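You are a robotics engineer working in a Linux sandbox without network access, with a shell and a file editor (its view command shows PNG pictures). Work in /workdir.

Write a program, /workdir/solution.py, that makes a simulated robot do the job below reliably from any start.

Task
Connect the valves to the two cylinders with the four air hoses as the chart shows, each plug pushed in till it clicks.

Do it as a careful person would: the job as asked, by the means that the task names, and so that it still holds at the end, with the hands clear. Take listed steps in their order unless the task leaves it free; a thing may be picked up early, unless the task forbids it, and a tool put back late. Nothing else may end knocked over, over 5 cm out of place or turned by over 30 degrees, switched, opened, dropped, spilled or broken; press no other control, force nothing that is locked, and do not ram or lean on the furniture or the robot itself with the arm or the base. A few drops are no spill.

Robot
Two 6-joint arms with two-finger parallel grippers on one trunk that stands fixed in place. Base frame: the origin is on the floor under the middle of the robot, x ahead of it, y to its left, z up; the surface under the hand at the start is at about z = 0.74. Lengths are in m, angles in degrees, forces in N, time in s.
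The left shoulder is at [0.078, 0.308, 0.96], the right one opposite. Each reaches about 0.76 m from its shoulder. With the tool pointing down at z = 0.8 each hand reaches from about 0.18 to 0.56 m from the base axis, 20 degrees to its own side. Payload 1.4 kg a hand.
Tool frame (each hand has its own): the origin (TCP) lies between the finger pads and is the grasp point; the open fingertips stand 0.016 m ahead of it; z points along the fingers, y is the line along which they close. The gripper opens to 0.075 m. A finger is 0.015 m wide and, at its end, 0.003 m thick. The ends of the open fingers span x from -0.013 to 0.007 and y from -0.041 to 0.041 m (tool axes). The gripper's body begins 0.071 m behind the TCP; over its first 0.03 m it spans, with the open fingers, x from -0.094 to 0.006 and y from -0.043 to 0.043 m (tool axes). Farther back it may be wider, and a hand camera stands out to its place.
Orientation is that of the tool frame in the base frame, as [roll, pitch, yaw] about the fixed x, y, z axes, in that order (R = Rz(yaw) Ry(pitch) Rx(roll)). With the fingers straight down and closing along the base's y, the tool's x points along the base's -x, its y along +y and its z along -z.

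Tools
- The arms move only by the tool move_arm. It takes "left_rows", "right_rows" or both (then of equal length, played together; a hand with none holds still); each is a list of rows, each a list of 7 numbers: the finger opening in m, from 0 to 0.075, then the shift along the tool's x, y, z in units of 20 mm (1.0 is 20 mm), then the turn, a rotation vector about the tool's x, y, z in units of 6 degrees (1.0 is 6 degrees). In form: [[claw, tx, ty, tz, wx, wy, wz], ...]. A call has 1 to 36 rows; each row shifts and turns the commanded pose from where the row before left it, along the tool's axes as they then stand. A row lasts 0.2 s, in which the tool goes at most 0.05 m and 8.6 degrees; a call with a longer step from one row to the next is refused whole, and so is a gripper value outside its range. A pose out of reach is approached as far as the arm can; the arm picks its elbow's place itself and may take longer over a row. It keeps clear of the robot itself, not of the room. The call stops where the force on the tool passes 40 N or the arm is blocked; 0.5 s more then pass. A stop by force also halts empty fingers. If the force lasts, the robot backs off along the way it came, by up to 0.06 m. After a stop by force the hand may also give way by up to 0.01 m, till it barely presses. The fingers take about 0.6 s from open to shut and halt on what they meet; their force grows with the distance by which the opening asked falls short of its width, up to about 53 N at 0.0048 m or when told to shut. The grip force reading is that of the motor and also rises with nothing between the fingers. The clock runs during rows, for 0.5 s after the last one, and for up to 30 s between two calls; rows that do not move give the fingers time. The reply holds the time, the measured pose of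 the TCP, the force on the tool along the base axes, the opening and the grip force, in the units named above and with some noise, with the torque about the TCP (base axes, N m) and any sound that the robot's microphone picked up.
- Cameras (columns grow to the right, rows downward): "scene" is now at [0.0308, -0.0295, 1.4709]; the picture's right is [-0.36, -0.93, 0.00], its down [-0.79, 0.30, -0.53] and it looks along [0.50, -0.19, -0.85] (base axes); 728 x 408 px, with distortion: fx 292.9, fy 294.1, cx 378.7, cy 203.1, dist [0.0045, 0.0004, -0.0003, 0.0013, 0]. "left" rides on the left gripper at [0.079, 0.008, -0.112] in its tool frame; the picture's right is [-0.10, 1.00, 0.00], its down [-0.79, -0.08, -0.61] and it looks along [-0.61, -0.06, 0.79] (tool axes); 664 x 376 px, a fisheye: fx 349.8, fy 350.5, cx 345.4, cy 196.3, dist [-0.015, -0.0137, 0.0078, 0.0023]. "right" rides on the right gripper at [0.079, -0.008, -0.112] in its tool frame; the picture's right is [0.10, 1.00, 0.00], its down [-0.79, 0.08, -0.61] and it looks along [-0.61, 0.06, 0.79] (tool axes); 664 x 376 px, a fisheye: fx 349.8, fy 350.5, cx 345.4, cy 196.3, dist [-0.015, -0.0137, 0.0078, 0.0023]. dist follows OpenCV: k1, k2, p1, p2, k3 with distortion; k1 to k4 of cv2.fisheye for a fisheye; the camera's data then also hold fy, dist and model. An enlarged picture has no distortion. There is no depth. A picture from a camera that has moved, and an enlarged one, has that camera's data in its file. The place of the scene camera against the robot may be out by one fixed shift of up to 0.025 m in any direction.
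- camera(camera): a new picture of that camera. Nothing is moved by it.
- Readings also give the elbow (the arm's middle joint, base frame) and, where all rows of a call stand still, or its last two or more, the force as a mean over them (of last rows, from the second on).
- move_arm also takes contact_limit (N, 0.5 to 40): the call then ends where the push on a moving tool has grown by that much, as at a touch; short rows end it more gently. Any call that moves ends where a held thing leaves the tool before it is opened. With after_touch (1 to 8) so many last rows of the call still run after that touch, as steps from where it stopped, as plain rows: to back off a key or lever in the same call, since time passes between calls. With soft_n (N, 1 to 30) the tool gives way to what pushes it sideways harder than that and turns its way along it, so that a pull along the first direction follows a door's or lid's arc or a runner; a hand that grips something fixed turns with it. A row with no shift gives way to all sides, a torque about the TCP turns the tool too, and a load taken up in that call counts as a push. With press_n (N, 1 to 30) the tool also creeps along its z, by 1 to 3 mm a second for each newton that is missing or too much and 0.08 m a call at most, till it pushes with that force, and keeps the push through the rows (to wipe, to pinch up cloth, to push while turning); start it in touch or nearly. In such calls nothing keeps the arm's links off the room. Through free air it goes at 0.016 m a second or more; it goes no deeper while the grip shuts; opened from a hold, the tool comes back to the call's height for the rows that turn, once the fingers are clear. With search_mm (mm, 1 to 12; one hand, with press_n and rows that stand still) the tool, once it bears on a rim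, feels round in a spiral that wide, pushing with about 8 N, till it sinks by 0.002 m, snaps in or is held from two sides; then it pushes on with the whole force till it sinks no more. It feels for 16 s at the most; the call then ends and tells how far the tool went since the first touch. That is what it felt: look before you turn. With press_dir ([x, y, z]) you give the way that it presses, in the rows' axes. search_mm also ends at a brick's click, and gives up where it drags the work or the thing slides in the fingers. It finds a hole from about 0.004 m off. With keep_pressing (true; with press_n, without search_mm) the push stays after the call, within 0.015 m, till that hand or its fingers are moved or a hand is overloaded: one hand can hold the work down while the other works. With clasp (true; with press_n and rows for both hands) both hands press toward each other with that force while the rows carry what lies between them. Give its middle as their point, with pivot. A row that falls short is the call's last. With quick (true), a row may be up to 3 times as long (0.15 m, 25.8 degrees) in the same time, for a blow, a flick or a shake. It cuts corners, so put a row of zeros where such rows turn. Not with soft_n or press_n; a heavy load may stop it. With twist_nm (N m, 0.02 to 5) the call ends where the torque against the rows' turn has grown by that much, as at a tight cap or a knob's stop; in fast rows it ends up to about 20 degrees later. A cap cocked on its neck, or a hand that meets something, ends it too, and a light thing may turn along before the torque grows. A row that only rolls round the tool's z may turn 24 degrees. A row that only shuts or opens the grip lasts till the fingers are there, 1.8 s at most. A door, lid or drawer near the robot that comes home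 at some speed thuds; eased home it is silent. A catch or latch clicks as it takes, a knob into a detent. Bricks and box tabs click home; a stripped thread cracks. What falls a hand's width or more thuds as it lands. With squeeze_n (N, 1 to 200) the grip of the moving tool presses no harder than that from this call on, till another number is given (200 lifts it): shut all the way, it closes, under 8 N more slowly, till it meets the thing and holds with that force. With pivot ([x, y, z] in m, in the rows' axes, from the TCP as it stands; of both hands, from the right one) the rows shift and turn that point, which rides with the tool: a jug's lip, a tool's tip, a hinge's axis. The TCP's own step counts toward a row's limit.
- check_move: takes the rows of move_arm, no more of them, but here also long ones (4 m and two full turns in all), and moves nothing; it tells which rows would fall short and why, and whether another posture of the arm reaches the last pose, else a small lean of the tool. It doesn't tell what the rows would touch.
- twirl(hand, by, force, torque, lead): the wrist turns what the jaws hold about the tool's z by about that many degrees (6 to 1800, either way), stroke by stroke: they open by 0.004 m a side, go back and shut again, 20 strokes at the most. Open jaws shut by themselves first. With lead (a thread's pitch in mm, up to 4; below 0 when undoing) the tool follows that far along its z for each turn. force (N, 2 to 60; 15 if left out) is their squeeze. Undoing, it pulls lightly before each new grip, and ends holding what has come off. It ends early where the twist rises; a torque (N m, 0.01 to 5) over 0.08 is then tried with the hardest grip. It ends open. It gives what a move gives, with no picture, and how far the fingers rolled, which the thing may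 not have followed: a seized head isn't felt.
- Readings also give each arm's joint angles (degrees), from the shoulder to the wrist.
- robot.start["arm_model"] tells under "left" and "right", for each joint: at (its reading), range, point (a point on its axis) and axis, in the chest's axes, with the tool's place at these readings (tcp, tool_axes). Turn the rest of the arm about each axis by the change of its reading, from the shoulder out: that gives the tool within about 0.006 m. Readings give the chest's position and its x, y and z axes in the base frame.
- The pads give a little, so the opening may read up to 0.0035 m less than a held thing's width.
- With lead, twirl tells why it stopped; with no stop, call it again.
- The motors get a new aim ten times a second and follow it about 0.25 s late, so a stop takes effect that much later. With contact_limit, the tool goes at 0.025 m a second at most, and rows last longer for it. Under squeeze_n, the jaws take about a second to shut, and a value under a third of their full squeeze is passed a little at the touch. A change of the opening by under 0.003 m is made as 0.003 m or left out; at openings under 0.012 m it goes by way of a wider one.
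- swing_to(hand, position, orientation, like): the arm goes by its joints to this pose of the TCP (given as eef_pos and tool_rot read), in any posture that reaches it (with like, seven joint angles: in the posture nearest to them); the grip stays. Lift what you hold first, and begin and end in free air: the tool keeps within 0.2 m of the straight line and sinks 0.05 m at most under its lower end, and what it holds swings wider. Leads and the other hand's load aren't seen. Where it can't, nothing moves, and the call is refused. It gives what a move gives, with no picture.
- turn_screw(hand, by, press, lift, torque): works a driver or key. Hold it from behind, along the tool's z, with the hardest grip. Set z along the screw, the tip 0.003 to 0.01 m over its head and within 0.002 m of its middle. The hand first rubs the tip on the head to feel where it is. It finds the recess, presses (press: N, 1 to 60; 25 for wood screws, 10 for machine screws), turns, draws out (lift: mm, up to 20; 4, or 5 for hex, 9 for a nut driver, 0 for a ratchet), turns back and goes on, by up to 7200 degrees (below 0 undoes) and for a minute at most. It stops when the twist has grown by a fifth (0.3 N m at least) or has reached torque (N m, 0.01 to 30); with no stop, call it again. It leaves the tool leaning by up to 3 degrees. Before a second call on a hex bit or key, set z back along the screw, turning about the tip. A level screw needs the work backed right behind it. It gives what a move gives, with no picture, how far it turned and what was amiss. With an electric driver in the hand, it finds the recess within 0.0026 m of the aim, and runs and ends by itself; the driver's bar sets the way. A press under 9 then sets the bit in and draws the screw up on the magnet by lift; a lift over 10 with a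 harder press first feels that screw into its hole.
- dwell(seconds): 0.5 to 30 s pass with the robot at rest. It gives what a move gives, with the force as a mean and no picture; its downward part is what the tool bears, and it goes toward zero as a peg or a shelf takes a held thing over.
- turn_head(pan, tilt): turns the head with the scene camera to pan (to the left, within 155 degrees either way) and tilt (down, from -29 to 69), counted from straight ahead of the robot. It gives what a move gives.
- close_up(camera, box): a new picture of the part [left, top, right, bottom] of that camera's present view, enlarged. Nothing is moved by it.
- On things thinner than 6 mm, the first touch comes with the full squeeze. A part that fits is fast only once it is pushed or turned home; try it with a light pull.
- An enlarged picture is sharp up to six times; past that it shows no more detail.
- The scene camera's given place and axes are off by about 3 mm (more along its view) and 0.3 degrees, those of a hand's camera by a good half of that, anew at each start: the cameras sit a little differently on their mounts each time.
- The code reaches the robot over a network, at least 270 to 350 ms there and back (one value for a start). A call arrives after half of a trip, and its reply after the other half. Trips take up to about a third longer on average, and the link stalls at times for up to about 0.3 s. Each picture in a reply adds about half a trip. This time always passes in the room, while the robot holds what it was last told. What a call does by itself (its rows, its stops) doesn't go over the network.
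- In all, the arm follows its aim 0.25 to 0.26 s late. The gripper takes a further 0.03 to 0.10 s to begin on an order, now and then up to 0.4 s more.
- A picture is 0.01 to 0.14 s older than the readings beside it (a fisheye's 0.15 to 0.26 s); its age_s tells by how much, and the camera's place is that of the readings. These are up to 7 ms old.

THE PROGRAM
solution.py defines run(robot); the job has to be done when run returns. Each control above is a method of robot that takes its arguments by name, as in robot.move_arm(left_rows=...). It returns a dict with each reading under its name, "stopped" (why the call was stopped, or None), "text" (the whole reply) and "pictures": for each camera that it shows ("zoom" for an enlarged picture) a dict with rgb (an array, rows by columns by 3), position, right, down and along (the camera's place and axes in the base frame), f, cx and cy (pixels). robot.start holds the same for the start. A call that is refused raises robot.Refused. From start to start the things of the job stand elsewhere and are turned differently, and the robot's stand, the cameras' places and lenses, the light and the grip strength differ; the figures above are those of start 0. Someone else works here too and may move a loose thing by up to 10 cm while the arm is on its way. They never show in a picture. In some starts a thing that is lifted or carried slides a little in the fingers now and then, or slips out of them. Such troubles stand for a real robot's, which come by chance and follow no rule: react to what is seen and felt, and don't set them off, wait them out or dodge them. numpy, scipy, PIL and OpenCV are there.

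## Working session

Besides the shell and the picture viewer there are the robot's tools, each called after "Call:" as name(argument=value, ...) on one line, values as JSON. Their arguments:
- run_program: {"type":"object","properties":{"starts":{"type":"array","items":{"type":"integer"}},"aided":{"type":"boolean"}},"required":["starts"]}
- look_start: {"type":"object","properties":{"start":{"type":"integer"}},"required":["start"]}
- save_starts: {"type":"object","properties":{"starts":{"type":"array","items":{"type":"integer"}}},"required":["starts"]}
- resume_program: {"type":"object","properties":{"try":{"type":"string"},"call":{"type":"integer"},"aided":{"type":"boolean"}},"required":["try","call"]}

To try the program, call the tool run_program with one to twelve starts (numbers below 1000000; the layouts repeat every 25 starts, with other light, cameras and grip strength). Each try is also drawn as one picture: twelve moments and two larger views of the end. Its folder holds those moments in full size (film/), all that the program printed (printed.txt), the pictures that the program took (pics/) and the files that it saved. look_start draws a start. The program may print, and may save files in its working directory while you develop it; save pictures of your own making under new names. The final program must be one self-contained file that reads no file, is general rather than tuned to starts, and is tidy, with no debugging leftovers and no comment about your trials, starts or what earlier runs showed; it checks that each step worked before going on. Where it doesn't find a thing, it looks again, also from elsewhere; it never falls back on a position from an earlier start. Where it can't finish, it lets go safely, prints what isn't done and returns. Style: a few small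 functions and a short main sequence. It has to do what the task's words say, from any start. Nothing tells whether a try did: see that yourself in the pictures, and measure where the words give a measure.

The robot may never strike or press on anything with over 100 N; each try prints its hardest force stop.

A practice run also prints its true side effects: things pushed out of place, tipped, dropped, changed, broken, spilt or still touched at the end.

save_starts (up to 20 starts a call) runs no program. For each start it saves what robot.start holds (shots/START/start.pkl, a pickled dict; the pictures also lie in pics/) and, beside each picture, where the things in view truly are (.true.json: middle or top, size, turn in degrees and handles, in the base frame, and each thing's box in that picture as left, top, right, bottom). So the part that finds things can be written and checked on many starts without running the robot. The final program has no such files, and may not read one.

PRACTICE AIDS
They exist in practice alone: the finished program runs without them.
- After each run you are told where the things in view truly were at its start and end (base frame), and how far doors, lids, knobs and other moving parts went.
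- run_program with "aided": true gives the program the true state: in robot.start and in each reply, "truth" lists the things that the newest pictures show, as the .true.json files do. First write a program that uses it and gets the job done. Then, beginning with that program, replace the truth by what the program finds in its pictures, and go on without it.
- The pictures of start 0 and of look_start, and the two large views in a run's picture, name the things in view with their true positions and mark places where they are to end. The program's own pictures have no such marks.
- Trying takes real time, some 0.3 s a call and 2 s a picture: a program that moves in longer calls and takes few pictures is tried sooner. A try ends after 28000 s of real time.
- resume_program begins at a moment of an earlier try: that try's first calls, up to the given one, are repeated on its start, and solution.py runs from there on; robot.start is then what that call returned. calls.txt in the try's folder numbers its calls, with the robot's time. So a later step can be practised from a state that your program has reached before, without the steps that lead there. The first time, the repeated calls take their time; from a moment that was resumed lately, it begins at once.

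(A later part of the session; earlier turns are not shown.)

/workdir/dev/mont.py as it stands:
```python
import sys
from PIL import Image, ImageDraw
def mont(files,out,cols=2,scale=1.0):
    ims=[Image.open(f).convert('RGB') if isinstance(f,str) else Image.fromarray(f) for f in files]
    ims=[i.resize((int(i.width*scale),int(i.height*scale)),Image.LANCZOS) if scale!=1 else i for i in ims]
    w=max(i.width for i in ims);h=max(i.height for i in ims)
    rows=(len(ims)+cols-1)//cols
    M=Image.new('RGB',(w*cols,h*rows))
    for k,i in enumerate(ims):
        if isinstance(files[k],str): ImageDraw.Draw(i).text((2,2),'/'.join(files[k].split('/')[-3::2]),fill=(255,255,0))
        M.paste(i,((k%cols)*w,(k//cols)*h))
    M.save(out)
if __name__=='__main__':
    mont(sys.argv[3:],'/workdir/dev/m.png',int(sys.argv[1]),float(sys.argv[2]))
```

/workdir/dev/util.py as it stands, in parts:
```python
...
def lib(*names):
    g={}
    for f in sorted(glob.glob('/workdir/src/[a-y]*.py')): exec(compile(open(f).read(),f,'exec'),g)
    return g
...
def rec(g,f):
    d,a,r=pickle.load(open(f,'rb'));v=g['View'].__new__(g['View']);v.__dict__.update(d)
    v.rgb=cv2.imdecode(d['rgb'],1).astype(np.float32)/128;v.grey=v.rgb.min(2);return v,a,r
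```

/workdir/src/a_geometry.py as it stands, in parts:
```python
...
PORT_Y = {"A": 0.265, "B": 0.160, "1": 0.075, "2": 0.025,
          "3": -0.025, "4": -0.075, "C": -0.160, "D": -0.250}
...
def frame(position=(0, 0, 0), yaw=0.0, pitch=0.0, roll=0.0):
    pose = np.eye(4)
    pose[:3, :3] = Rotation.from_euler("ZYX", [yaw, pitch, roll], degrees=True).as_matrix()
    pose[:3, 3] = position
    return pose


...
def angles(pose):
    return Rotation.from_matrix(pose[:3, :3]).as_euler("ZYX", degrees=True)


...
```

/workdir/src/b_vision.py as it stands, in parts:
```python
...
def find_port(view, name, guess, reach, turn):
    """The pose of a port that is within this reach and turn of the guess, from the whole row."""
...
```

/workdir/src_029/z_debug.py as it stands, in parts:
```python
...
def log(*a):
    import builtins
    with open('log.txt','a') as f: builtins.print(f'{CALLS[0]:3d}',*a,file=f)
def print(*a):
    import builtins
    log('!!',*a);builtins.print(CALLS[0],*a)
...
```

```bash
cd /workdir && sleep 200; cat /tmp/h.txt; pgrep -f t18; cat > dev/t17.py <<'E'
from util import *
import time,re
g=lib();globals().update(g)
def show(p): return f"{(p[:3,3]*1000).round(1)} {angles(p).round(1)}"
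SK={}
for f in sorted(glob.glob('runs/029*/rec*find_port.pkl')):
    view,(port,reach),r=rec(g,f)
    name=min(PORT_Y,key=lambda n:abs(PORT_Y[n]-port[1,3]));t=time.time()
    if reach>0.04:
        p,h=find_port(view,name,port,0.045,6);SK[name]=frame((0,0,0),*angles(p))
    elif name in 'AD': p,h=find_port(view,name,port@SK['B' if name=='A' else 'C'],0.022,3)
    else: continue
    print(f[9:25],name,round(r[1]),round(h),show(inv(port)@p),round(time.time()-t,1))
E
python3 dev/t17.py
```

```text
start11/rec_0078 103 106 [ 4.7  0.4 -1.7] [ 0.1 -1.5 -0. ] 2.1
start16/rec_0056 85 85 [-0.2  0.   0.1] [ 0.1  0.  -0. ] 2.4
start5/rec_0276_ 85 83 [-8.7 -0.9 -2.1] [-0.3  7.6 -0. ] 2.5
start5/rec_0289_ 82 81 [-3.   0.   0.8] [-0.   1.2 -0. ] 2.5
start5/rec_0547_ 74 96 [-5.2  1.6  7.8] [ 1.7 -6.7 -0.2] 2.6
start5/rec_0553_ 71 97 [-5.1  1.6  7.8] [ 1.8 -6.8  0. ] 2.4
start5/rec_0566_ 72 94 [-5.2  1.5  7.9] [ 1.8 -6.7 -0. ] 2.3
start5/rec_0579_ 72 95 [-5.3  1.5  7.9] [ 1.8 -6.6  0. ] 2.6
143 [102.6867 103.2008] [71.3206 80.9568]
start1/rec_0008_ B 516 559 [-10.3  -2.4  -8.8] [ 3.1  0.1 -1.4] 4.7
start1/rec_0011_ C 618 618 [-8.5 -3.8 -8.4] [-1.  -0.   0.3] 4.7
start1/rec_0226_ D 355 354 [ 2.4  0.3 -0.7] [-0.7 -0.4  0.6] 0.8
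start1/rec_0334_ A 269 267 [ 3.2  0.9 -2.2] [ 2.9 -0.3 -1.9] 0.8
start11/rec_0008 B 598 598 [  9.7 -16.   -0. ] [-0.4 -2.4 -3.9] 4.5
start11/rec_0011 C 604 604 [16.3  3.3  7. ] [ 1.8 -4.9 -3. ] 4.4
start11/rec_0210 D 353 352 [ 4.7 -4.7  4.6] [ 2.1 -3.9 -4.3] 0.8
start16/rec_0008 B 585 586 [ -7.4 -15.2   2.2] [-2.5 -3.8 -1.3] 4.5
start16/rec_0011 C 601 601 [-15.8   4.5 -11.6] [2.1 0.4 1.2] 4.9
start16/rec_0229 D 266 266 [1.2 3.3 0.2] [ 2.4 -0.3  1.1] 0.8
start16/rec_0337 A 277 277 [5.1 2.1 6.2] [-2.7 -4.4  0.1] 0.7
start2/rec_0008_ B 637 638 [ 19.9 -27.4   1.8] [ 2.6 -4.  -6.2] 4.5
start2/rec_0011_ C 571 571 [ 12.8  -4.3 -21.6] [ 1.7  0.2 -0.3] 4.4
start2/rec_0211_ D 285 285 [1.9 3.1 0.5] [ 1.7  0.3 -0.1] 0.7
start2/rec_0344_ A 290 290 [7.5 4.7 6.8] [ 2.3 -4.9 -5. ] 0.7
start21/rec_0008 B 630 629 [ 10.8   1.2 -15.9] [-3.2  2.3  3.3] 4.3
start21/rec_0011 C 535 535 [11.7 -9.3 -1.7] [-0.1 -1.4 -1. ] 4.7
start21/rec_0225 D 344 344 [ 2.1 -0.9  1.2] [-0.  -0.8 -1. ] 0.7
start21/rec_0333 A 146 211 [-3.5 -8.3 -3.6] [-3.2  2.7  1.9] 0.7
start3/rec_0008_ B 608 608 [ 1.2 -1.  -6.2] [-3.9 -1.2  0.1] 4.3
start3/rec_0011_ C 647 646 [ 5.  15.7  0.5] [-2.1 -3.7  1.5] 4.3
start3/rec_0239_ D 329 329 [ 3.3 -5.8  5. ] [-2.  -3.8  0.7] 0.7
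start3/rec_0347_ A 255 254 [ 2.1 -4.1  3.2] [-3.9 -1.6  0.4] 0.7
start5/rec_0008_ B 563 563 [15.8  8.4  7.2] [-2.2 -3.  -0.7] 4.4
start5/rec_0011_ C 612 613 [ 7.7 14.9 -4.8] [-0.1  0.5 -0.1] 4.6
start5/rec_0225_ D 273 274 [ 2.5  1.3 -1.6] [0.3 0.5 0.4] 0.8
start5/rec_0546_ A 268 268 [4.8 2.4 4.4] [-2.5 -3.1  0.6] 0.8
start7/rec_0008_ B 587 587 [ -2.4 -21.3   8.7] [ 0.8 -5.  -3.2] 4.7
start7/rec_0011_ C 640 640 [-14.1  -4.6 -10.4] [-1.6  0.8  2.2] 4.9
start7/rec_0197_ D 316 316 [ 2.7  1.  -1.3] [-1.1 -0.1  2.5] 0.7
start7/rec_0292_ A 316 317 [5.7 3.6 6.8] [ 0.9 -5.4 -2. ] 0.7
```

Call:
run_program(starts=[11,12,18,19,22,2,10,17])

```text
start 11: the program ran to its end; ended at 771 s after 332 calls; force stops 0; side effects: none; picture: runs/030_start11/film.png
truly, at the start (base frame, m): blue air hose middle [0.63, 0.304, 0.746]; blue hose plug middle [0.45, 0.279, 0.749], turned 122.0 degrees; blue hose plug middle [0.792, 0.223, 0.749], turned -141.0 degrees; black air hose middle [0.53, -0.423, 0.747]; black hose plug middle [0.385, -0.321, 0.749], turned 29.0 degrees; black hose plug middle [0.705, -0.404, 0.749], turned -55.0 degrees; yellow air hose middle [0.573, 0.279, 0.744]; yellow hose plug middle [0.427, 0.166, 0.749], turned 151.0 degrees; yellow hose plug middle [0.759, 0.319, 0.749], turned -91.0 degrees; red air hose middle [0.486, -0.398, 0.744]; red hose plug middle [0.322, -0.318, 0.749], turned 38.0 degrees; red hose plug middle [0.671, -0.382, 0.749], turned -66.0 degrees
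truly, at the end (base frame, m): blue air hose middle [0.372, 0.08, 0.767]; blue hose plug middle [0.467, -0.015, 0.782], turned -90.0 degrees; blue hose plug middle [0.466, 0.175, 0.781], turned -90.0 degrees; black air hose middle [0.366, 0.002, 0.77]; black hose plug middle [0.467, 0.07, 0.782], turned -90.0 degrees; black hose plug middle [0.467, -0.065, 0.782], turned -90.0 degrees; yellow air hose middle [0.378, -0.228, 0.773]; yellow hose plug middle [0.467, -0.34, 0.782], turned -90.0 degrees; yellow hose plug middle [0.467, -0.115, 0.782], turned -90.0 degrees; red air hose middle [0.363, -0.207, 0.767]; red hose plug middle [0.467, -0.165, 0.782], turned -91.0 degrees; red hose plug middle [0.467, -0.25, 0.782], turned -90.0 degrees
332 All eight plugs clicked in.

start 12: the program ran to its end; ended at 641 s after 291 calls; force stops 0; side effects: none; picture: runs/030_start12/film.png
truly, at the start (base frame, m): blue air hose middle [0.561, 0.281, 0.746]; blue hose plug middle [0.392, 0.222, 0.749], turned 135.0 degrees; blue hose plug middle [0.735, 0.228, 0.749], turned -130.0 degrees; black air hose middle [0.546, -0.344, 0.744]; black hose plug middle [0.368, -0.306, 0.749], turned 55.0 degrees; black hose plug middle [0.716, -0.277, 0.749], turned -45.0 degrees; yellow air hose middle [0.602, 0.278, 0.744]; yellow hose plug middle [0.428, 0.22, 0.749], turned 130.0 degrees; yellow hose plug middle [0.778, 0.232, 0.749], turned -130.0 degrees; red air hose middle [0.544, -0.46, 0.744]; red hose plug middle [0.362, -0.447, 0.749], turned 62.0 degrees; red hose plug middle [0.703, -0.371, 0.749], turned -37.0 degrees
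truly, at the end (base frame, m): blue air hose middle [0.371, 0.13, 0.767]; blue hose plug middle [0.467, 0.035, 0.782], turned -90.0 degrees; blue hose plug middle [0.465, 0.225, 0.781], turned -91.0 degrees; black air hose middle [0.366, 0.052, 0.77]; black hose plug middle [0.467, 0.12, 0.782], turned -90.0 degrees; black hose plug middle [0.467, -0.015, 0.782], turned -90.0 degrees; yellow air hose middle [0.597, 0.283, 0.744]; yellow hose plug middle [0.416, 0.239, 0.749], turned 123.0 degrees; yellow hose plug middle [0.775, 0.234, 0.749], turned -127.0 degrees; red air hose middle [0.363, -0.157, 0.768]; red hose plug middle [0.467, -0.115, 0.782], turned -90.0 degrees; red hose plug middle [0.467, -0.2, 0.782], turned -89.0 degrees
264 The yellow hose: the fingers stand on something.
274 The yellow hose: the fingers stand on something.
277 The yellow hose: it can't be gripped.
286 The yellow hose: the fingers stand on something.
289 The yellow hose: it can't be gripped.
291 Not done: no hose in port 3, D.

start 18: the program ran to its end; ended at 772 s after 348 calls; force stops 0; side effects: none; picture: runs/030_start18/film.png
truly, at the start (base frame, m): blue air hose middle [0.513, 0.284, 0.744]; blue hose plug middle [0.335, 0.24, 0.749], turned 128.0 degrees; blue hose plug middle [0.689, 0.229, 0.749], turned -129.0 degrees; black air hose middle [0.576, -0.372, 0.744]; black hose plug middle [0.421, -0.275, 0.749], turned 35.0 degrees; black hose plug middle [0.758, -0.367, 0.749], turned -65.0 degrees; yellow air hose middle [0.566, 0.32, 0.747]; yellow hose plug middle [0.443, 0.2, 0.749], turned 166.0 degrees; yellow hose plug middle [0.74, 0.312, 0.749], turned -120.0 degrees; red air hose middle [0.549, -0.52, 0.744]; red hose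 plug middle [0.369, -0.495, 0.749], turned 59.0 degrees; red hose plug middle [0.714, -0.442, 0.749], turned -41.0 degrees
truly, at the end (base frame, m): blue air hose middle [0.372, 0.13, 0.767]; blue hose plug middle [0.467, 0.035, 0.782], turned -90.0 degrees; blue hose plug middle [0.467, 0.225, 0.782], turned -90.0 degrees; black air hose middle [0.366, 0.051, 0.77]; black hose plug middle [0.467, 0.12, 0.782], turned -91.0 degrees; black hose plug middle [0.467, -0.016, 0.782], turned -89.0 degrees; yellow air hose middle [0.378, -0.178, 0.772]; yellow hose plug middle [0.467, -0.29, 0.782], turned -90.0 degrees; yellow hose plug middle [0.467, -0.065, 0.782], turned -90.0 degrees; red air hose middle [0.364, -0.157, 0.766]; red hose plug middle [0.467, -0.115, 0.782], turned -91.0 degrees; red hose plug middle [0.467, -0.2, 0.782], turned -90.0 degrees
68 The blue hose: the left arm: stopped in row 2 (left hand): the force on the tool changed by as much as was asked; the commanded pose now lies on the row's line, as far along as the tool got.
348 All eight plugs clicked in.

start 19: the program ran to its end; ended at 611 s after 268 calls; force stops 0; side effects: yellow hose b on the floor; red hose a on the floor; picture: runs/030_start19/film.png
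truly, at the start (base frame, m): blue air hose middle [0.546, 0.212, 0.748]; blue hose plug middle [0.398, 0.111, 0.749], turned 152.0 degrees; blue hose plug middle [0.723, 0.238, 0.749], turned -109.0 degrees; black air hose middle [0.607, -0.404, 0.744]; black hose plug middle [0.435, -0.343, 0.749], turned 48.0 degrees; yellow air hose middle [0.522, 0.423, 0.744]; yellow hose plug middle [0.339, 0.414, 0.749], turned 116.0 degrees; yellow hose plug middle [0.678, 0.328, 0.749], turned -144.0 degrees; red air hose middle [0.552, -0.404, 0.746]; red hose plug middle [0.384, -0.351, 0.749], turned 45.0 degrees; red hose plug middle [0.712, -0.331, 0.749], turned -38.0 degrees
truly, at the end (base frame, m): blue air hose middle [0.456, 0.137, 0.766]; blue hose plug middle [0.467, 0.035, 0.782], turned -91.0 degrees; blue hose plug middle [0.602, 0.184, 0.751], turned -106.0 degrees; black air hose middle [0.366, 0.052, 0.767]; black hose plug middle [0.467, 0.12, 0.782], turned -91.0 degrees; black hose plug middle [0.467, -0.015, 0.782], turned -90.0 degrees; yellow air hose middle [0.277, 0.128, 0.031]; yellow hose plug middle [0.121, 0.212, 0.054], turned -144.0 degrees; yellow hose plug middle [0.452, 0.16, 0.009], turned 125.0 degrees; red air hose middle [0.203, -0.26, 0.028]; red hose plug middle [0.297, -0.42, 0.009], turned -168.0 degrees; red hose plug middle [0.051, -0.157, 0.055], turned 75.0 degrees
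63 The blue hose: the left arm: stopped in row 4 (left hand): the force on the tool changed by as much as was asked; the commanded pose now lies on the row's line, as far along as the tool got.
73 The blue hose: the left arm: stopped in row 5 (left hand): the force on the tool changed by as much as was asked; the commanded pose now lies on the row's line, as far along as the tool got.
82 The blue hose: the fingers didn't close on the hose.
89 The blue hose: the fingers didn't close on the hose.
96 The blue hose: the fingers didn't close on the hose.
218 The red hose: it is not in sight.
220 The red hose: it is not in sight.
222 The red hose: it is not in sight.
224 The red hose: it is not in sight.
226 The red hose: it is not in sight.
258 The yellow hose: it is not in sight.
260 The yellow hose: it is not in sight.
262 The yellow hose: it is not in sight.
264 The yellow hose: it is not in sight.
266 The yellow hose: it is not in sight.
268 Not done: no hose in port A, 3, 4, C, D.

start 22: the program ran to its end; ended at 889 s after 399 calls; force stops 0; side effects: none; picture: runs/030_start22/film.png
truly, at the start (base frame, m): blue air hose middle [0.546, 0.301, 0.744]; blue hose plug middle [0.377, 0.232, 0.749], turned 136.0 degrees; blue hose plug middle [0.725, 0.265, 0.749], turned -125.0 degrees; black air hose middle [0.526, -0.355, 0.746]; black hose plug middle [0.36, -0.283, 0.749], turned 41.0 degrees; black hose plug middle [0.707, -0.324, 0.749], turned -59.0 degrees; yellow air hose middle [0.616, 0.428, 0.744]; yellow hose plug middle [0.433, 0.424, 0.749], turned 114.0 degrees; yellow hose plug middle [0.769, 0.329, 0.749], turned -146.0 degrees; red air hose middle [0.576, -0.38, 0.744]; red hose plug middle [0.434, -0.276, 0.749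], turned 26.0 degrees; red hose plug middle [0.754, -0.368, 0.749], turned -61.0 degrees
truly, at the end (base frame, m): blue air hose middle [0.372, 0.13, 0.766]; blue hose plug middle [0.467, 0.035, 0.782], turned -90.0 degrees; blue hose plug middle [0.467, 0.225, 0.781], turned -90.0 degrees; black air hose middle [0.366, 0.052, 0.768]; black hose plug middle [0.467, 0.12, 0.782], turned -90.0 degrees; black hose plug middle [0.467, -0.015, 0.782], turned -90.0 degrees; yellow air hose middle [0.378, -0.177, 0.772]; yellow hose plug middle [0.466, -0.29, 0.782], turned -90.0 degrees; yellow hose plug middle [0.467, -0.065, 0.782], turned -90.0 degrees; red air hose middle [0.364, -0.157, 0.765]; red hose plug middle [0.467, -0.115, 0.782], turned -91.0 degrees; red hose plug middle [0.467, -0.2, 0.782], turned -89.0 degrees
399 All eight plugs clicked in.

start 2: the program ran to its end; ended at 755 s after 329 calls; force stops 0; side effects: none; picture: runs/030_start2/film.png
truly, at the start (base frame, m): blue air hose middle [0.592, 0.273, 0.746]; blue hose plug middle [0.441, 0.177, 0.749], turned 148.0 degrees; blue hose plug middle [0.772, 0.258, 0.749], turned -120.0 degrees; black air hose middle [0.47, -0.384, 0.75]; black hose plug middle [0.319, -0.284, 0.749], turned 33.0 degrees; black hose plug middle [0.653, -0.385, 0.749], turned -67.0 degrees; yellow air hose middle [0.519, 0.256, 0.744]; yellow hose plug middle [0.352, 0.192, 0.749], turned 137.0 degrees; yellow hose plug middle [0.695, 0.209, 0.749], turned -128.0 degrees; red air hose middle [0.597, -0.464, 0.744]; red hose plug middle [0.431, -0.389, 0.749], turned 42.0 degrees; red hose plug middle [0.777, -0.436, 0.749], turned -58.0 degrees
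truly, at the end (base frame, m): blue air hose middle [0.371, 0.079, 0.77]; blue hose plug middle [0.467, -0.015, 0.782], turned -90.0 degrees; blue hose plug middle [0.467, 0.175, 0.782], turned -90.0 degrees; black air hose middle [0.365, 0.005, 0.777]; black hose plug middle [0.467, 0.07, 0.782], turned -91.0 degrees; black hose plug middle [0.467, -0.065, 0.782], turned -90.0 degrees; yellow air hose middle [0.378, -0.227, 0.773]; yellow hose plug middle [0.467, -0.34, 0.782], turned -90.0 degrees; yellow hose plug middle [0.467, -0.115, 0.782], turned -91.0 degrees; red air hose middle [0.364, -0.207, 0.765]; red hose plug middle [0.467, -0.165, 0.782], turned -91.0 degrees; red hose plug middle [0.467, -0.25, 0.782], turned -90.0 degrees
19 The blue hose: the left arm: stopped in row 6 (left hand): the force on the tool changed by as much as was asked; the commanded pose now lies on the row's line, as far along as the tool got.
329 All eight plugs clicked in.

start 10: the program ran to its end; ended at 832 s after 363 calls; force stops 0; side effects: none; picture: runs/030_start10/film.png
truly, at the start (base frame, m): blue air hose middle [0.585, 0.421, 0.755]; blue hose plug middle [0.408, 0.392, 0.749], turned 124.0 degrees; black air hose middle [0.59, -0.347, 0.746]; black hose plug middle [0.422, -0.283, 0.749], turned 43.0 degrees; black hose plug middle [0.761, -0.294, 0.749], turned -47.0 degrees; yellow air hose middle [0.522, 0.492, 0.744]; yellow hose plug middle [0.341, 0.473, 0.749], turned 119.0 degrees; yellow hose plug middle [0.684, 0.407, 0.749], turned -141.0 degrees; red air hose middle [0.561, -0.37, 0.744]; red hose plug middle [0.382, -0.369, 0.749], turned 66.0 degrees; red hose plug middle [0.701, -0.26, 0.749], turned -25.0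 degrees; gauge beam middle [0.498, -0.728, 0.748], turned 0.0 degrees
truly, at the end (base frame, m): blue air hose middle [0.373, 0.224, 0.777]; blue hose plug middle [0.467, 0.135, 0.782], turned -90.0 degrees; blue hose plug middle [0.467, 0.325, 0.782], turned -90.0 degrees; black air hose middle [0.366, 0.152, 0.772]; black hose plug middle [0.467, 0.22, 0.782], turned -90.0 degrees; black hose plug middle [0.467, 0.085, 0.782], turned -90.0 degrees; yellow air hose middle [0.378, -0.077, 0.771]; yellow hose plug middle [0.467, -0.19, 0.782], turned -90.0 degrees; yellow hose plug middle [0.467, 0.035, 0.782], turned -90.0 degrees; red air hose middle [0.364, -0.057, 0.764]; red hose plug middle [0.467, -0.015, 0.782], turned -90.0 degrees; red hose plug middle [0.467, -0.1, 0.782], turned -90.0 degrees; gauge beam middle [0.498, -0.728, 0.748], turned 0.0 degrees
363 All eight plugs clicked in.

start 17: the program ran to its end; ended at 684 s after 294 calls; force stops 0; side effects: red hose a on the floor; picture: runs/030_start17/film.png
truly, at the start (base frame, m): blue air hose middle [0.587, 0.346, 0.744]; blue hose plug middle [0.419, 0.277, 0.749], turned 136.0 degrees; blue hose plug middle [0.766, 0.311, 0.749], turned -125.0 degrees; black air hose middle [0.609, -0.37, 0.744]; black hose plug middle [0.435, -0.314, 0.749], turned 49.0 degrees; black hose plug middle [0.784, -0.321, 0.749], turned -51.0 degrees; yellow air hose middle [0.548, 0.436, 0.744]; yellow hose plug middle [0.372, 0.387, 0.749], turned 129.0 degrees; yellow hose plug middle [0.721, 0.379, 0.749], turned -131.0 degrees; red air hose middle [0.506, -0.397, 0.745]; red hose plug middle [0.339, -0.323, 0.749], turned 43.0 degrees; red hose plug middle [0.685, -0.367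, 0.749], turned -58.0 degrees
truly, at the end (base frame, m): blue air hose middle [0.372, 0.13, 0.768]; blue hose plug middle [0.467, 0.035, 0.782], turned -90.0 degrees; blue hose plug middle [0.467, 0.225, 0.782], turned -90.0 degrees; black air hose middle [0.366, 0.052, 0.77]; black hose plug middle [0.467, 0.12, 0.782], turned -90.0 degrees; black hose plug middle [0.467, -0.015, 0.782], turned -90.0 degrees; yellow air hose middle [0.378, -0.178, 0.77]; yellow hose plug middle [0.467, -0.29, 0.782], turned -90.0 degrees; yellow hose plug middle [0.467, -0.065, 0.782], turned -90.0 degrees; red air hose middle [0.186, -0.174, 0.039]; red hose plug middle [0.283, -0.31, 0.01], turned -176.0 degrees; red hose plug middle [0.017, -0.16, 0.056], turned 114.0 degrees
193 The red hose: it is not in sight.
195 The red hose: it is not in sight.
197 The red hose: it is not in sight.
199 The red hose: it is not in sight.
201 The red hose: it is not in sight.
294 Not done: no hose in port 4, C.
```

```bash
cd /workdir; cat > dev/steps.sh <<'E'
for r in "$@"; do echo "== $r"; grep -E "pick|fetch|rake|!!|backed|draw out" $r/log.txt | sed -E 's/ +/ /g; s/ 8.7\]/]/; s/ 0\. 0\.\]/]/; s/\[ 1\. 0\. 12.\] \[ -0\. ([0-9]+)\. 180\.\]/rev\1/; s/\.[0-9]//g' | cut -c1-90; done
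E
sh dev/steps.sh runs/030_start{12,17,19}; cd runs; ls 030_start{17,19}/table* | tr '\n' ' '
```

```text
== runs/030_start12
 14 pick blue left [-79 267] [-135.] rev15 for 1
 28 pick blue left [-153 -7.] [-100.] fwd for 1
 58 pick blue left [-36 262] [5.] fwd for A
 90 pick black right [-102 -270] [145.] rev15 for B
104 pick black right [-166 -1] [100.] fwd for B
118 pick black left [-113 11] [30.] fwd for B
148 pick black right [-96 -81] [-40.] fwd for 2
179 pick red right [-107 -412] [155.] rev15 for 4
193 pick red right [-166 5] [105.] fwd for 4
225 pick red right [ -57 -302] [-25.] fwd for C
257 pick yellow left [-55. 283] [-145.] rev15 for D
264 !! The yellow hose: the fingers stand on something.
267 pick yellow left [-55. 283] [-145.] rev15 for D
274 !! The yellow hose: the fingers stand on something.
277 !! The yellow hose: it can't be gripped.
279 pick yellow left [-55. 283] [-145.] rev15 for D
286 !! The yellow hose: the fingers stand on something.
289 !! The yellow hose: it can't be gripped.
291 !! Not done: no hose in port 3, D.
== runs/030_start17
 14 pick blue left [-53 323] [-135.] rev15 for 1
 28 pick blue left [-162. 4.] [-105.] fwd for 1
 61 pick blue left [-59 308] [30.] fwd for A
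 93 pick black right [ -34 -279] [135.] rev15 for B
107 pick black right [-158. -4] [100.] fwd for B
121 pick black left [-112 5.] [30.] fwd for B
152 pick black right [-132 -92] [-50.] fwd for 2
183 fetch red right [-168 -333] [-173 0. 0. ] 05
193 !! The red hose: it is not in sight.
195 !! The red hose: it is not in sight.
197 !! The red hose: it is not in sight.
199 !! The red hose: it is not in sight.
201 !! The red hose: it is not in sight.
205 pick yellow left [-98 431] [-140.] rev15 for D
219 pick yellow left [-157. 5.] [-105.] fwd for D
233 pick yellow right [-114 -17] [-30.] fwd for D
264 pick yellow right [-161. 5.] [60.] fwd for 3
273 backed out
294 !! Not done: no hose in port 4, C.
== runs/030_start19
 14 pick blue left [-75 158] [-120.] rev15 for 1
 28 pick blue left [-169 15] [-115.] fwd for 1
 58 fetch blue left [-48 193] [47 0. 0. ] 060000000000000005
 63 !! The blue hose: the left arm: stopped in row 4 (left hand): the force on the tool ch
 68 fetch blue left [-43 193] [49 0. 0. ] 060000000000000005
 73 !! The blue hose: the left arm: stopped in row 5 (left hand): the force on the tool ch
 78 fetch blue left [-36 201] [51 0. 0. ] 05
 82 !! The blue hose: the fingers didn't close on the hose.
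 85 fetch blue left [-35 200] [51 0. 0. ] 05
 89 !! The blue hose: the fingers didn't close on the hose.
 92 fetch blue left [-35 197] [50 0. 0. ] 05
 96 !! The blue hose: the fingers didn't close on the hose.
101 pick black right [ -34 -309] [135.] rev15 for B
115 pick black right [-163 -7] [105.] fwd for B
129 pick black left [-108 6] [25.] fwd for B
155 draw out [45 4 -7] [ 1 5 -0] [ 1 -0 0]
175 pick black right [-124 -101] [-55.] fwd for 2
208 fetch red right [-167. -310] [-176 0. 0. ] 05
218 !! The red hose: it is not in sight.
220 !! The red hose: it is not in sight.
222 !! The red hose: it is not in sight.
224 !! The red hose: it is not in sight.
226 !! The red hose: it is not in sight.
230 pick yellow left [-130 457] [-155.] rev15 for D
244 pick yellow left [-156 10] [-95.] fwd for D
258 !! The yellow hose: it is not in sight.
260 !! The yellow hose: it is not in sight.
262 !! The yellow hose: it is not in sight.
264 !! The yellow hose: it is not in sight.
266 !! The yellow hose: it is not in sight.
268 !! Not done: no hose in port A, 3, 4, C, D.
030_start17/table_0014.jpg 030_start17/table_0028.jpg 030_start17/table_0061.jpg 030_start17/table_0091.jpg 030_start17/table_0093.jpg 030_start17/table_0107.jpg 030_start17/table_0121.jpg 030_start17/table_0152.jpg 030_start17/table_0181.jpg 030_start17/table_0183.jpg 030_start17/table_0193.jpg 030_start17/table_0195.jpg 030_start17/table_0197.jpg 030_start17/table_0199.jpg 030_start17/table_0201.jpg 030_start17/table_0203.jpg 030_start17/table_0205.jpg 030_start17/table_0219.jpg 030_start17/table_0233.jpg 030_start17/table_0264.jpg 030_start17/table_0294.jpg 030_start19/table_0014.jpg 030_start19/table_0028.jpg 030_start19/table_0058.jpg 030_start19/table_0068.jpg 030_start19/table_0078.jpg 030_start19/table_0085.jpg 030_start19/table_0092.jpg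 030_start19/table_0099.jpg 030_start19/table_0101.jpg 030_start19/table_0115.jpg 030_start19/table_0129.jpg 030_start19/table_0175.jpg 030_start19/table_0206.jpg 030_start19/table_0208.jpg 030_start19/table_0218.jpg 030_start19/table_0220.jpg 030_start19/table_0222.jpg 030_start19/table_0224.jpg 030_start19/table_0226.jpg 030_start19/table_0228.jpg 030_start19/table_0230.jpg 030_start19/table_0244.jpg 030_start19/table_0258.jpg 030_start19/table_0260.jpg 030_start19/table_0262.jpg 030_start19/table_0264.jpg 030_start19/table_0266.jpg 030_start19/table_0268.jpg 
```

```bash
cd /workdir/runs && python3 ../dev/mont.py 3 0.45 030_start17/table_0{093,107,121,183}.jpg 030_start19/table_0{058,115,129,244,258}.jpg 030_start12/table_0{058,257,279}.jpg 030_start22/table_0*.jpg && python3 - <<'E'
from PIL import Image
im=Image.open('/workdir/dev/m.png');print(im.size);im.crop((0,0,im.width,207*8)).save('/workdir/dev/m.png')
E
```

```text
(1890, 2277)
```

View /workdir/dev/m.png

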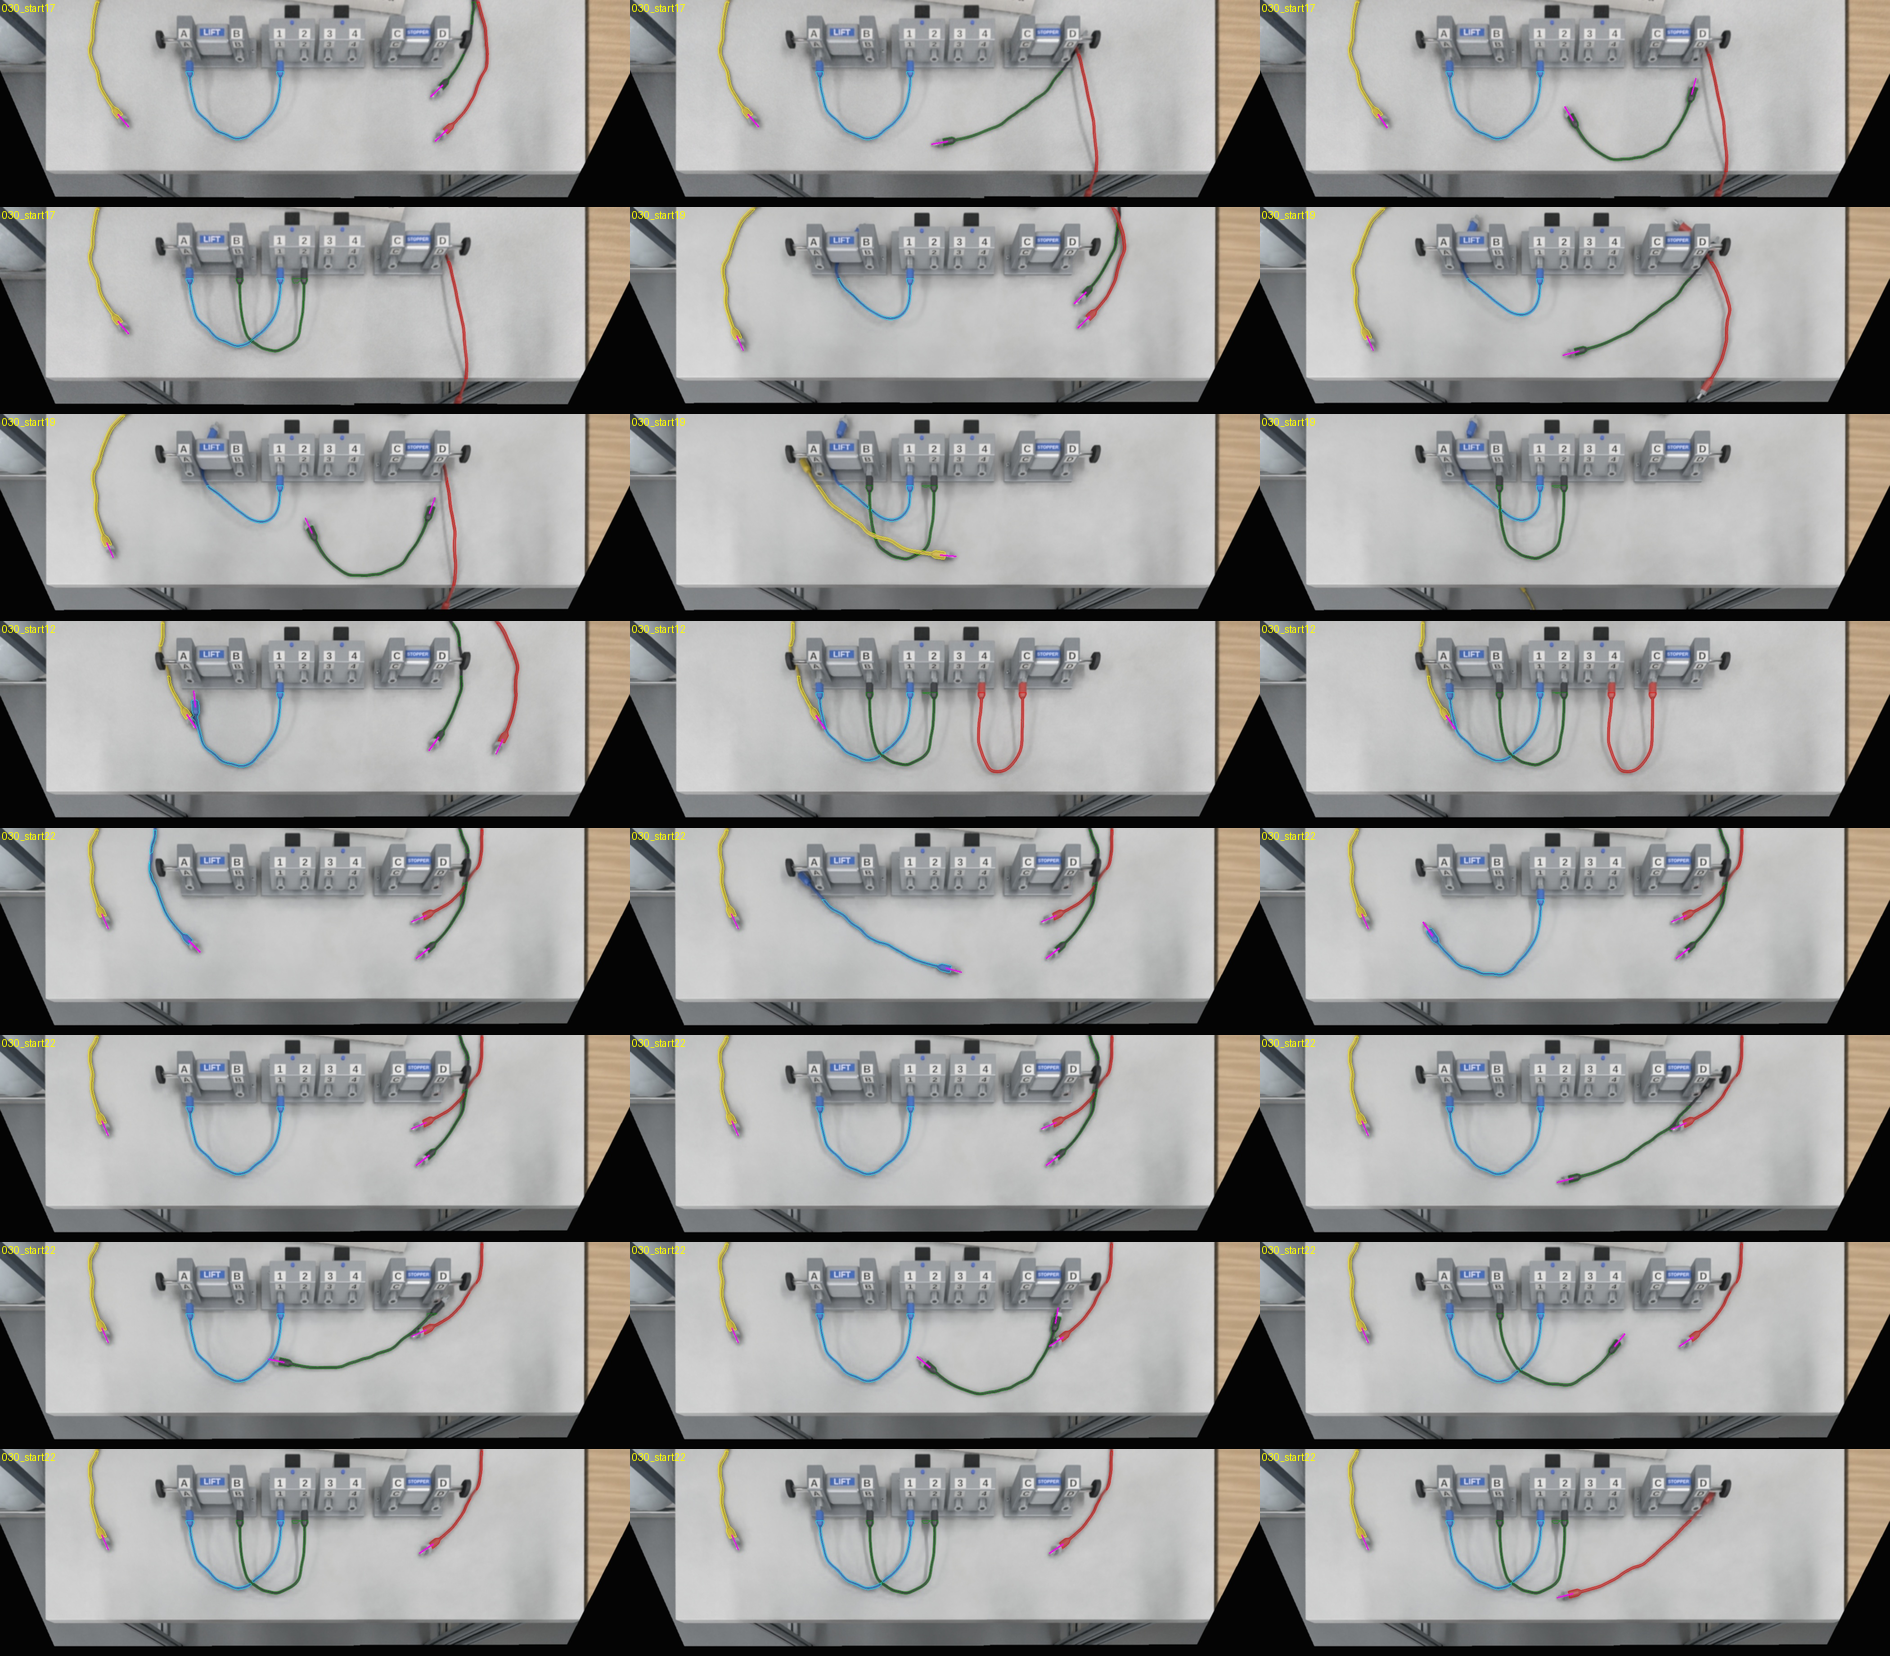

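```bash
cd /workdir/runs && F=""; for r in 030_start* 029_start{1,16,21,3,7}; do n=$(grep "pick yellow right.*for D" $r/log.txt | head -1 | awk '{printf "%04d",$1}'); [ -n "$n" ] && F="$F $r/table_$n.jpg"; done;  for r in 030_start*; do n=$(grep "pick yellow.*for 3" $r/log.txt | head -1 | awk '{printf "%04d",$1}'); [ -n "$n" ] && F="$F $r/table_$n.jpg"; done; python3 ../dev/mont.py 3 0.45 $F; awk '$1>=243 && $1<=258' 030_start19/log.txt | cut -c1-200; awk '$1>=257 && $1<=276' 030_start12/log.txt | cut -c1-200; sh ../dev/steps.sh 030_start22; awk '$1>=14 && $1<=22' 030_start2/log.txt | cut -c1-250;  awk '$1>=58 && $1<=70' 030_start18/log.txt | cut -c1-250
```

```text
244 pick yellow left [-156.7   10.8    8.7] [-95.   0.   0.] fwd for D
246   loose [-151.1   -2.9   10.3] [-96.3   5.7   0. ] 131
248   loose [-154.2   -2.    10.1] [-95.5   5.4   0. ] 122
251   down [ 2.5 -2.   2.1] [0.1 0.1 0.2] 0 [0.2 1.7 0.4]
252   gap 0.0144 [-0.1  1.3 -0.6]
252   lay [-120.   -10.     8.7] [-10.   0.   0.] 0.021
255      >> ['heard: thud, thud'] [0.4, 0.3, -0.5] [-0.1, 0.2, -0.1]
256      >> ['heard: thud'] [0.0, -1.5, -0.7] [-0.8, 0.0, -0.2]
258 !! The yellow hose: it is not in sight.
257 pick yellow left [-55.  283.5   8.7] [-145.    0.    0.] [ 1.  0. 12.] [ -0.  15. 180.] for D
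259   loose [-46.8 291.    3.2] [-148.3    3.8   -0. ] 117
261   loose [-49.2 289.1   6.3] [-148.3    2.2    0. ] 127
264   down [-7.2 -1.8 -7.4] [ 0.  -2.   0.8] 9.2 [-3.4  2.2 12.7]
264 !! The yellow hose: the fingers stand on something.
267 pick yellow left [-55.  283.5   8.7] [-145.    0.    0.] [ 1.  0. 12.] [ -0.  15. 180.] for D
269   loose [-46.8 290.6   3.4] [-148.2    3.5    0. ] 121
271   loose [-48.8 289.9   6.3] [-148.2    2.2    0. ] 129
274   down [-2.5 -0.8 -7.2] [ 0.7 -0.8  0.2] 7.6 [-3.6  1.8 12.5]
274 !! The yellow hose: the fingers stand on something.
== 030_start22
 14 pick blue left [-94 277] [-135.] rev15 for 1
 28 pick blue left [-154 -1] [-105.] fwd for 1
 58 pick blue left [-83 313] [35.] fwd for A
 92 pick black right [-111 -249] [130.] rev15 for B
106 pick black right [-161 5] [105.] fwd for B
120 pick black right [-111 68] [80.] fwd for B
129 backed out
135 pick black left [-122 33] [50.] fwd for B
166 pick black right [-76 -86] [-40.] fwd for 2
192 draw out [49 -9 -6] [-2 6. 1] [-2 -2 -0]
217 pick red right [ -56 -258] [125.] rev15 for 4
231 pick red right [-164 5] [105.] fwd for 4
263 pick red right [ -55 -305] [-25.] fwd for C
296 pick yellow left [-36 468] [-155.] rev15 for D
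310 pick yellow left [-152 -4] [-100.] fwd for D
324 pick yellow right [-135 -25] [-35.] fwd for D
349 draw out [52 -2 -5] [-0. 6 0] [ 0 0 -0]
368 pick yellow right [-164 14.] [65.] fwd for 3
377 backed out
399 !! All eight plugs clicked in.
 14 fetch blue left [ 59.7 363.7   8.7] [-152.3    0.     0. ] 0.13000000000000003
 17   down [-7.8 -5.4 -5.1] [-0.5 -2.7  2.1] 6.4 [ 3.2 -0.3  5.5]
 18   gap 0.0048 [ 3.6 -0.6  1.7]
 18   lay [-165.   130.     8.7] [-120.    0.    0.] 0.105
 19      >> ["stopped in row 6 (left hand): the force on the tool changed by as much as was asked; the commanded pose now lies on the row's line, as far along as the tool got"] [-1.5, -0.9, -1.0] [-0.7, 0.1, -0.6]
 19 !! The blue hose: the left arm: stopped in row 6 (left hand): the force on the tool changed by as much as was asked; the commanded pose now lies on the row's line, as far along as the tool got.
 20      >> ["stopped in row 1 (left hand): the force on the tool changed by as much as was asked; the commanded pose now lies on the row's line, as far along as the tool got"] [0.1, 0.9, 0.5] [-0.5, 0.8, -0.1]
 58 pick blue left [-19.4 255.8   8.7] [10.  0.  0.] fwd for A
 60   loose [-10.2 258.9   8.7] [ 5.3 -9.6 -0. ] 159
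 62   loose [-12.  258.2  10.3] [ 6.  -8.7  0. ] 130
 65   down [2.6 1.  0.2] [0.1 0.2 0.2] 0 [-1.7  0.2  1.7]
 66   gap 0.0145 [-1.   0.9  1.3]
 67      >> ["stopped in row 2 (left hand): the force on the tool changed by as much as was asked; the commanded pose now lies on the row's line, as far along as the tool got"] [1.2, 0.4, -0.7] [0.2, 0.0, -1.6]
 67   lay [-120.   345.     8.7] [40.  0.  0.] 0.081
 68      >> ["stopped in row 2 (left hand): the force on the tool changed by as much as was asked; the commanded pose now lies on the row's line, as far along as the tool got"] [0.4, 0.3, -1.0] [0.1, 1.0, 0.1]
 68 !! The blue hose: the left arm: stopped in row 2 (left hand): the force on the tool changed by as much as was asked; the commanded pose now lies on the row's line, as far along as the tool got.
```

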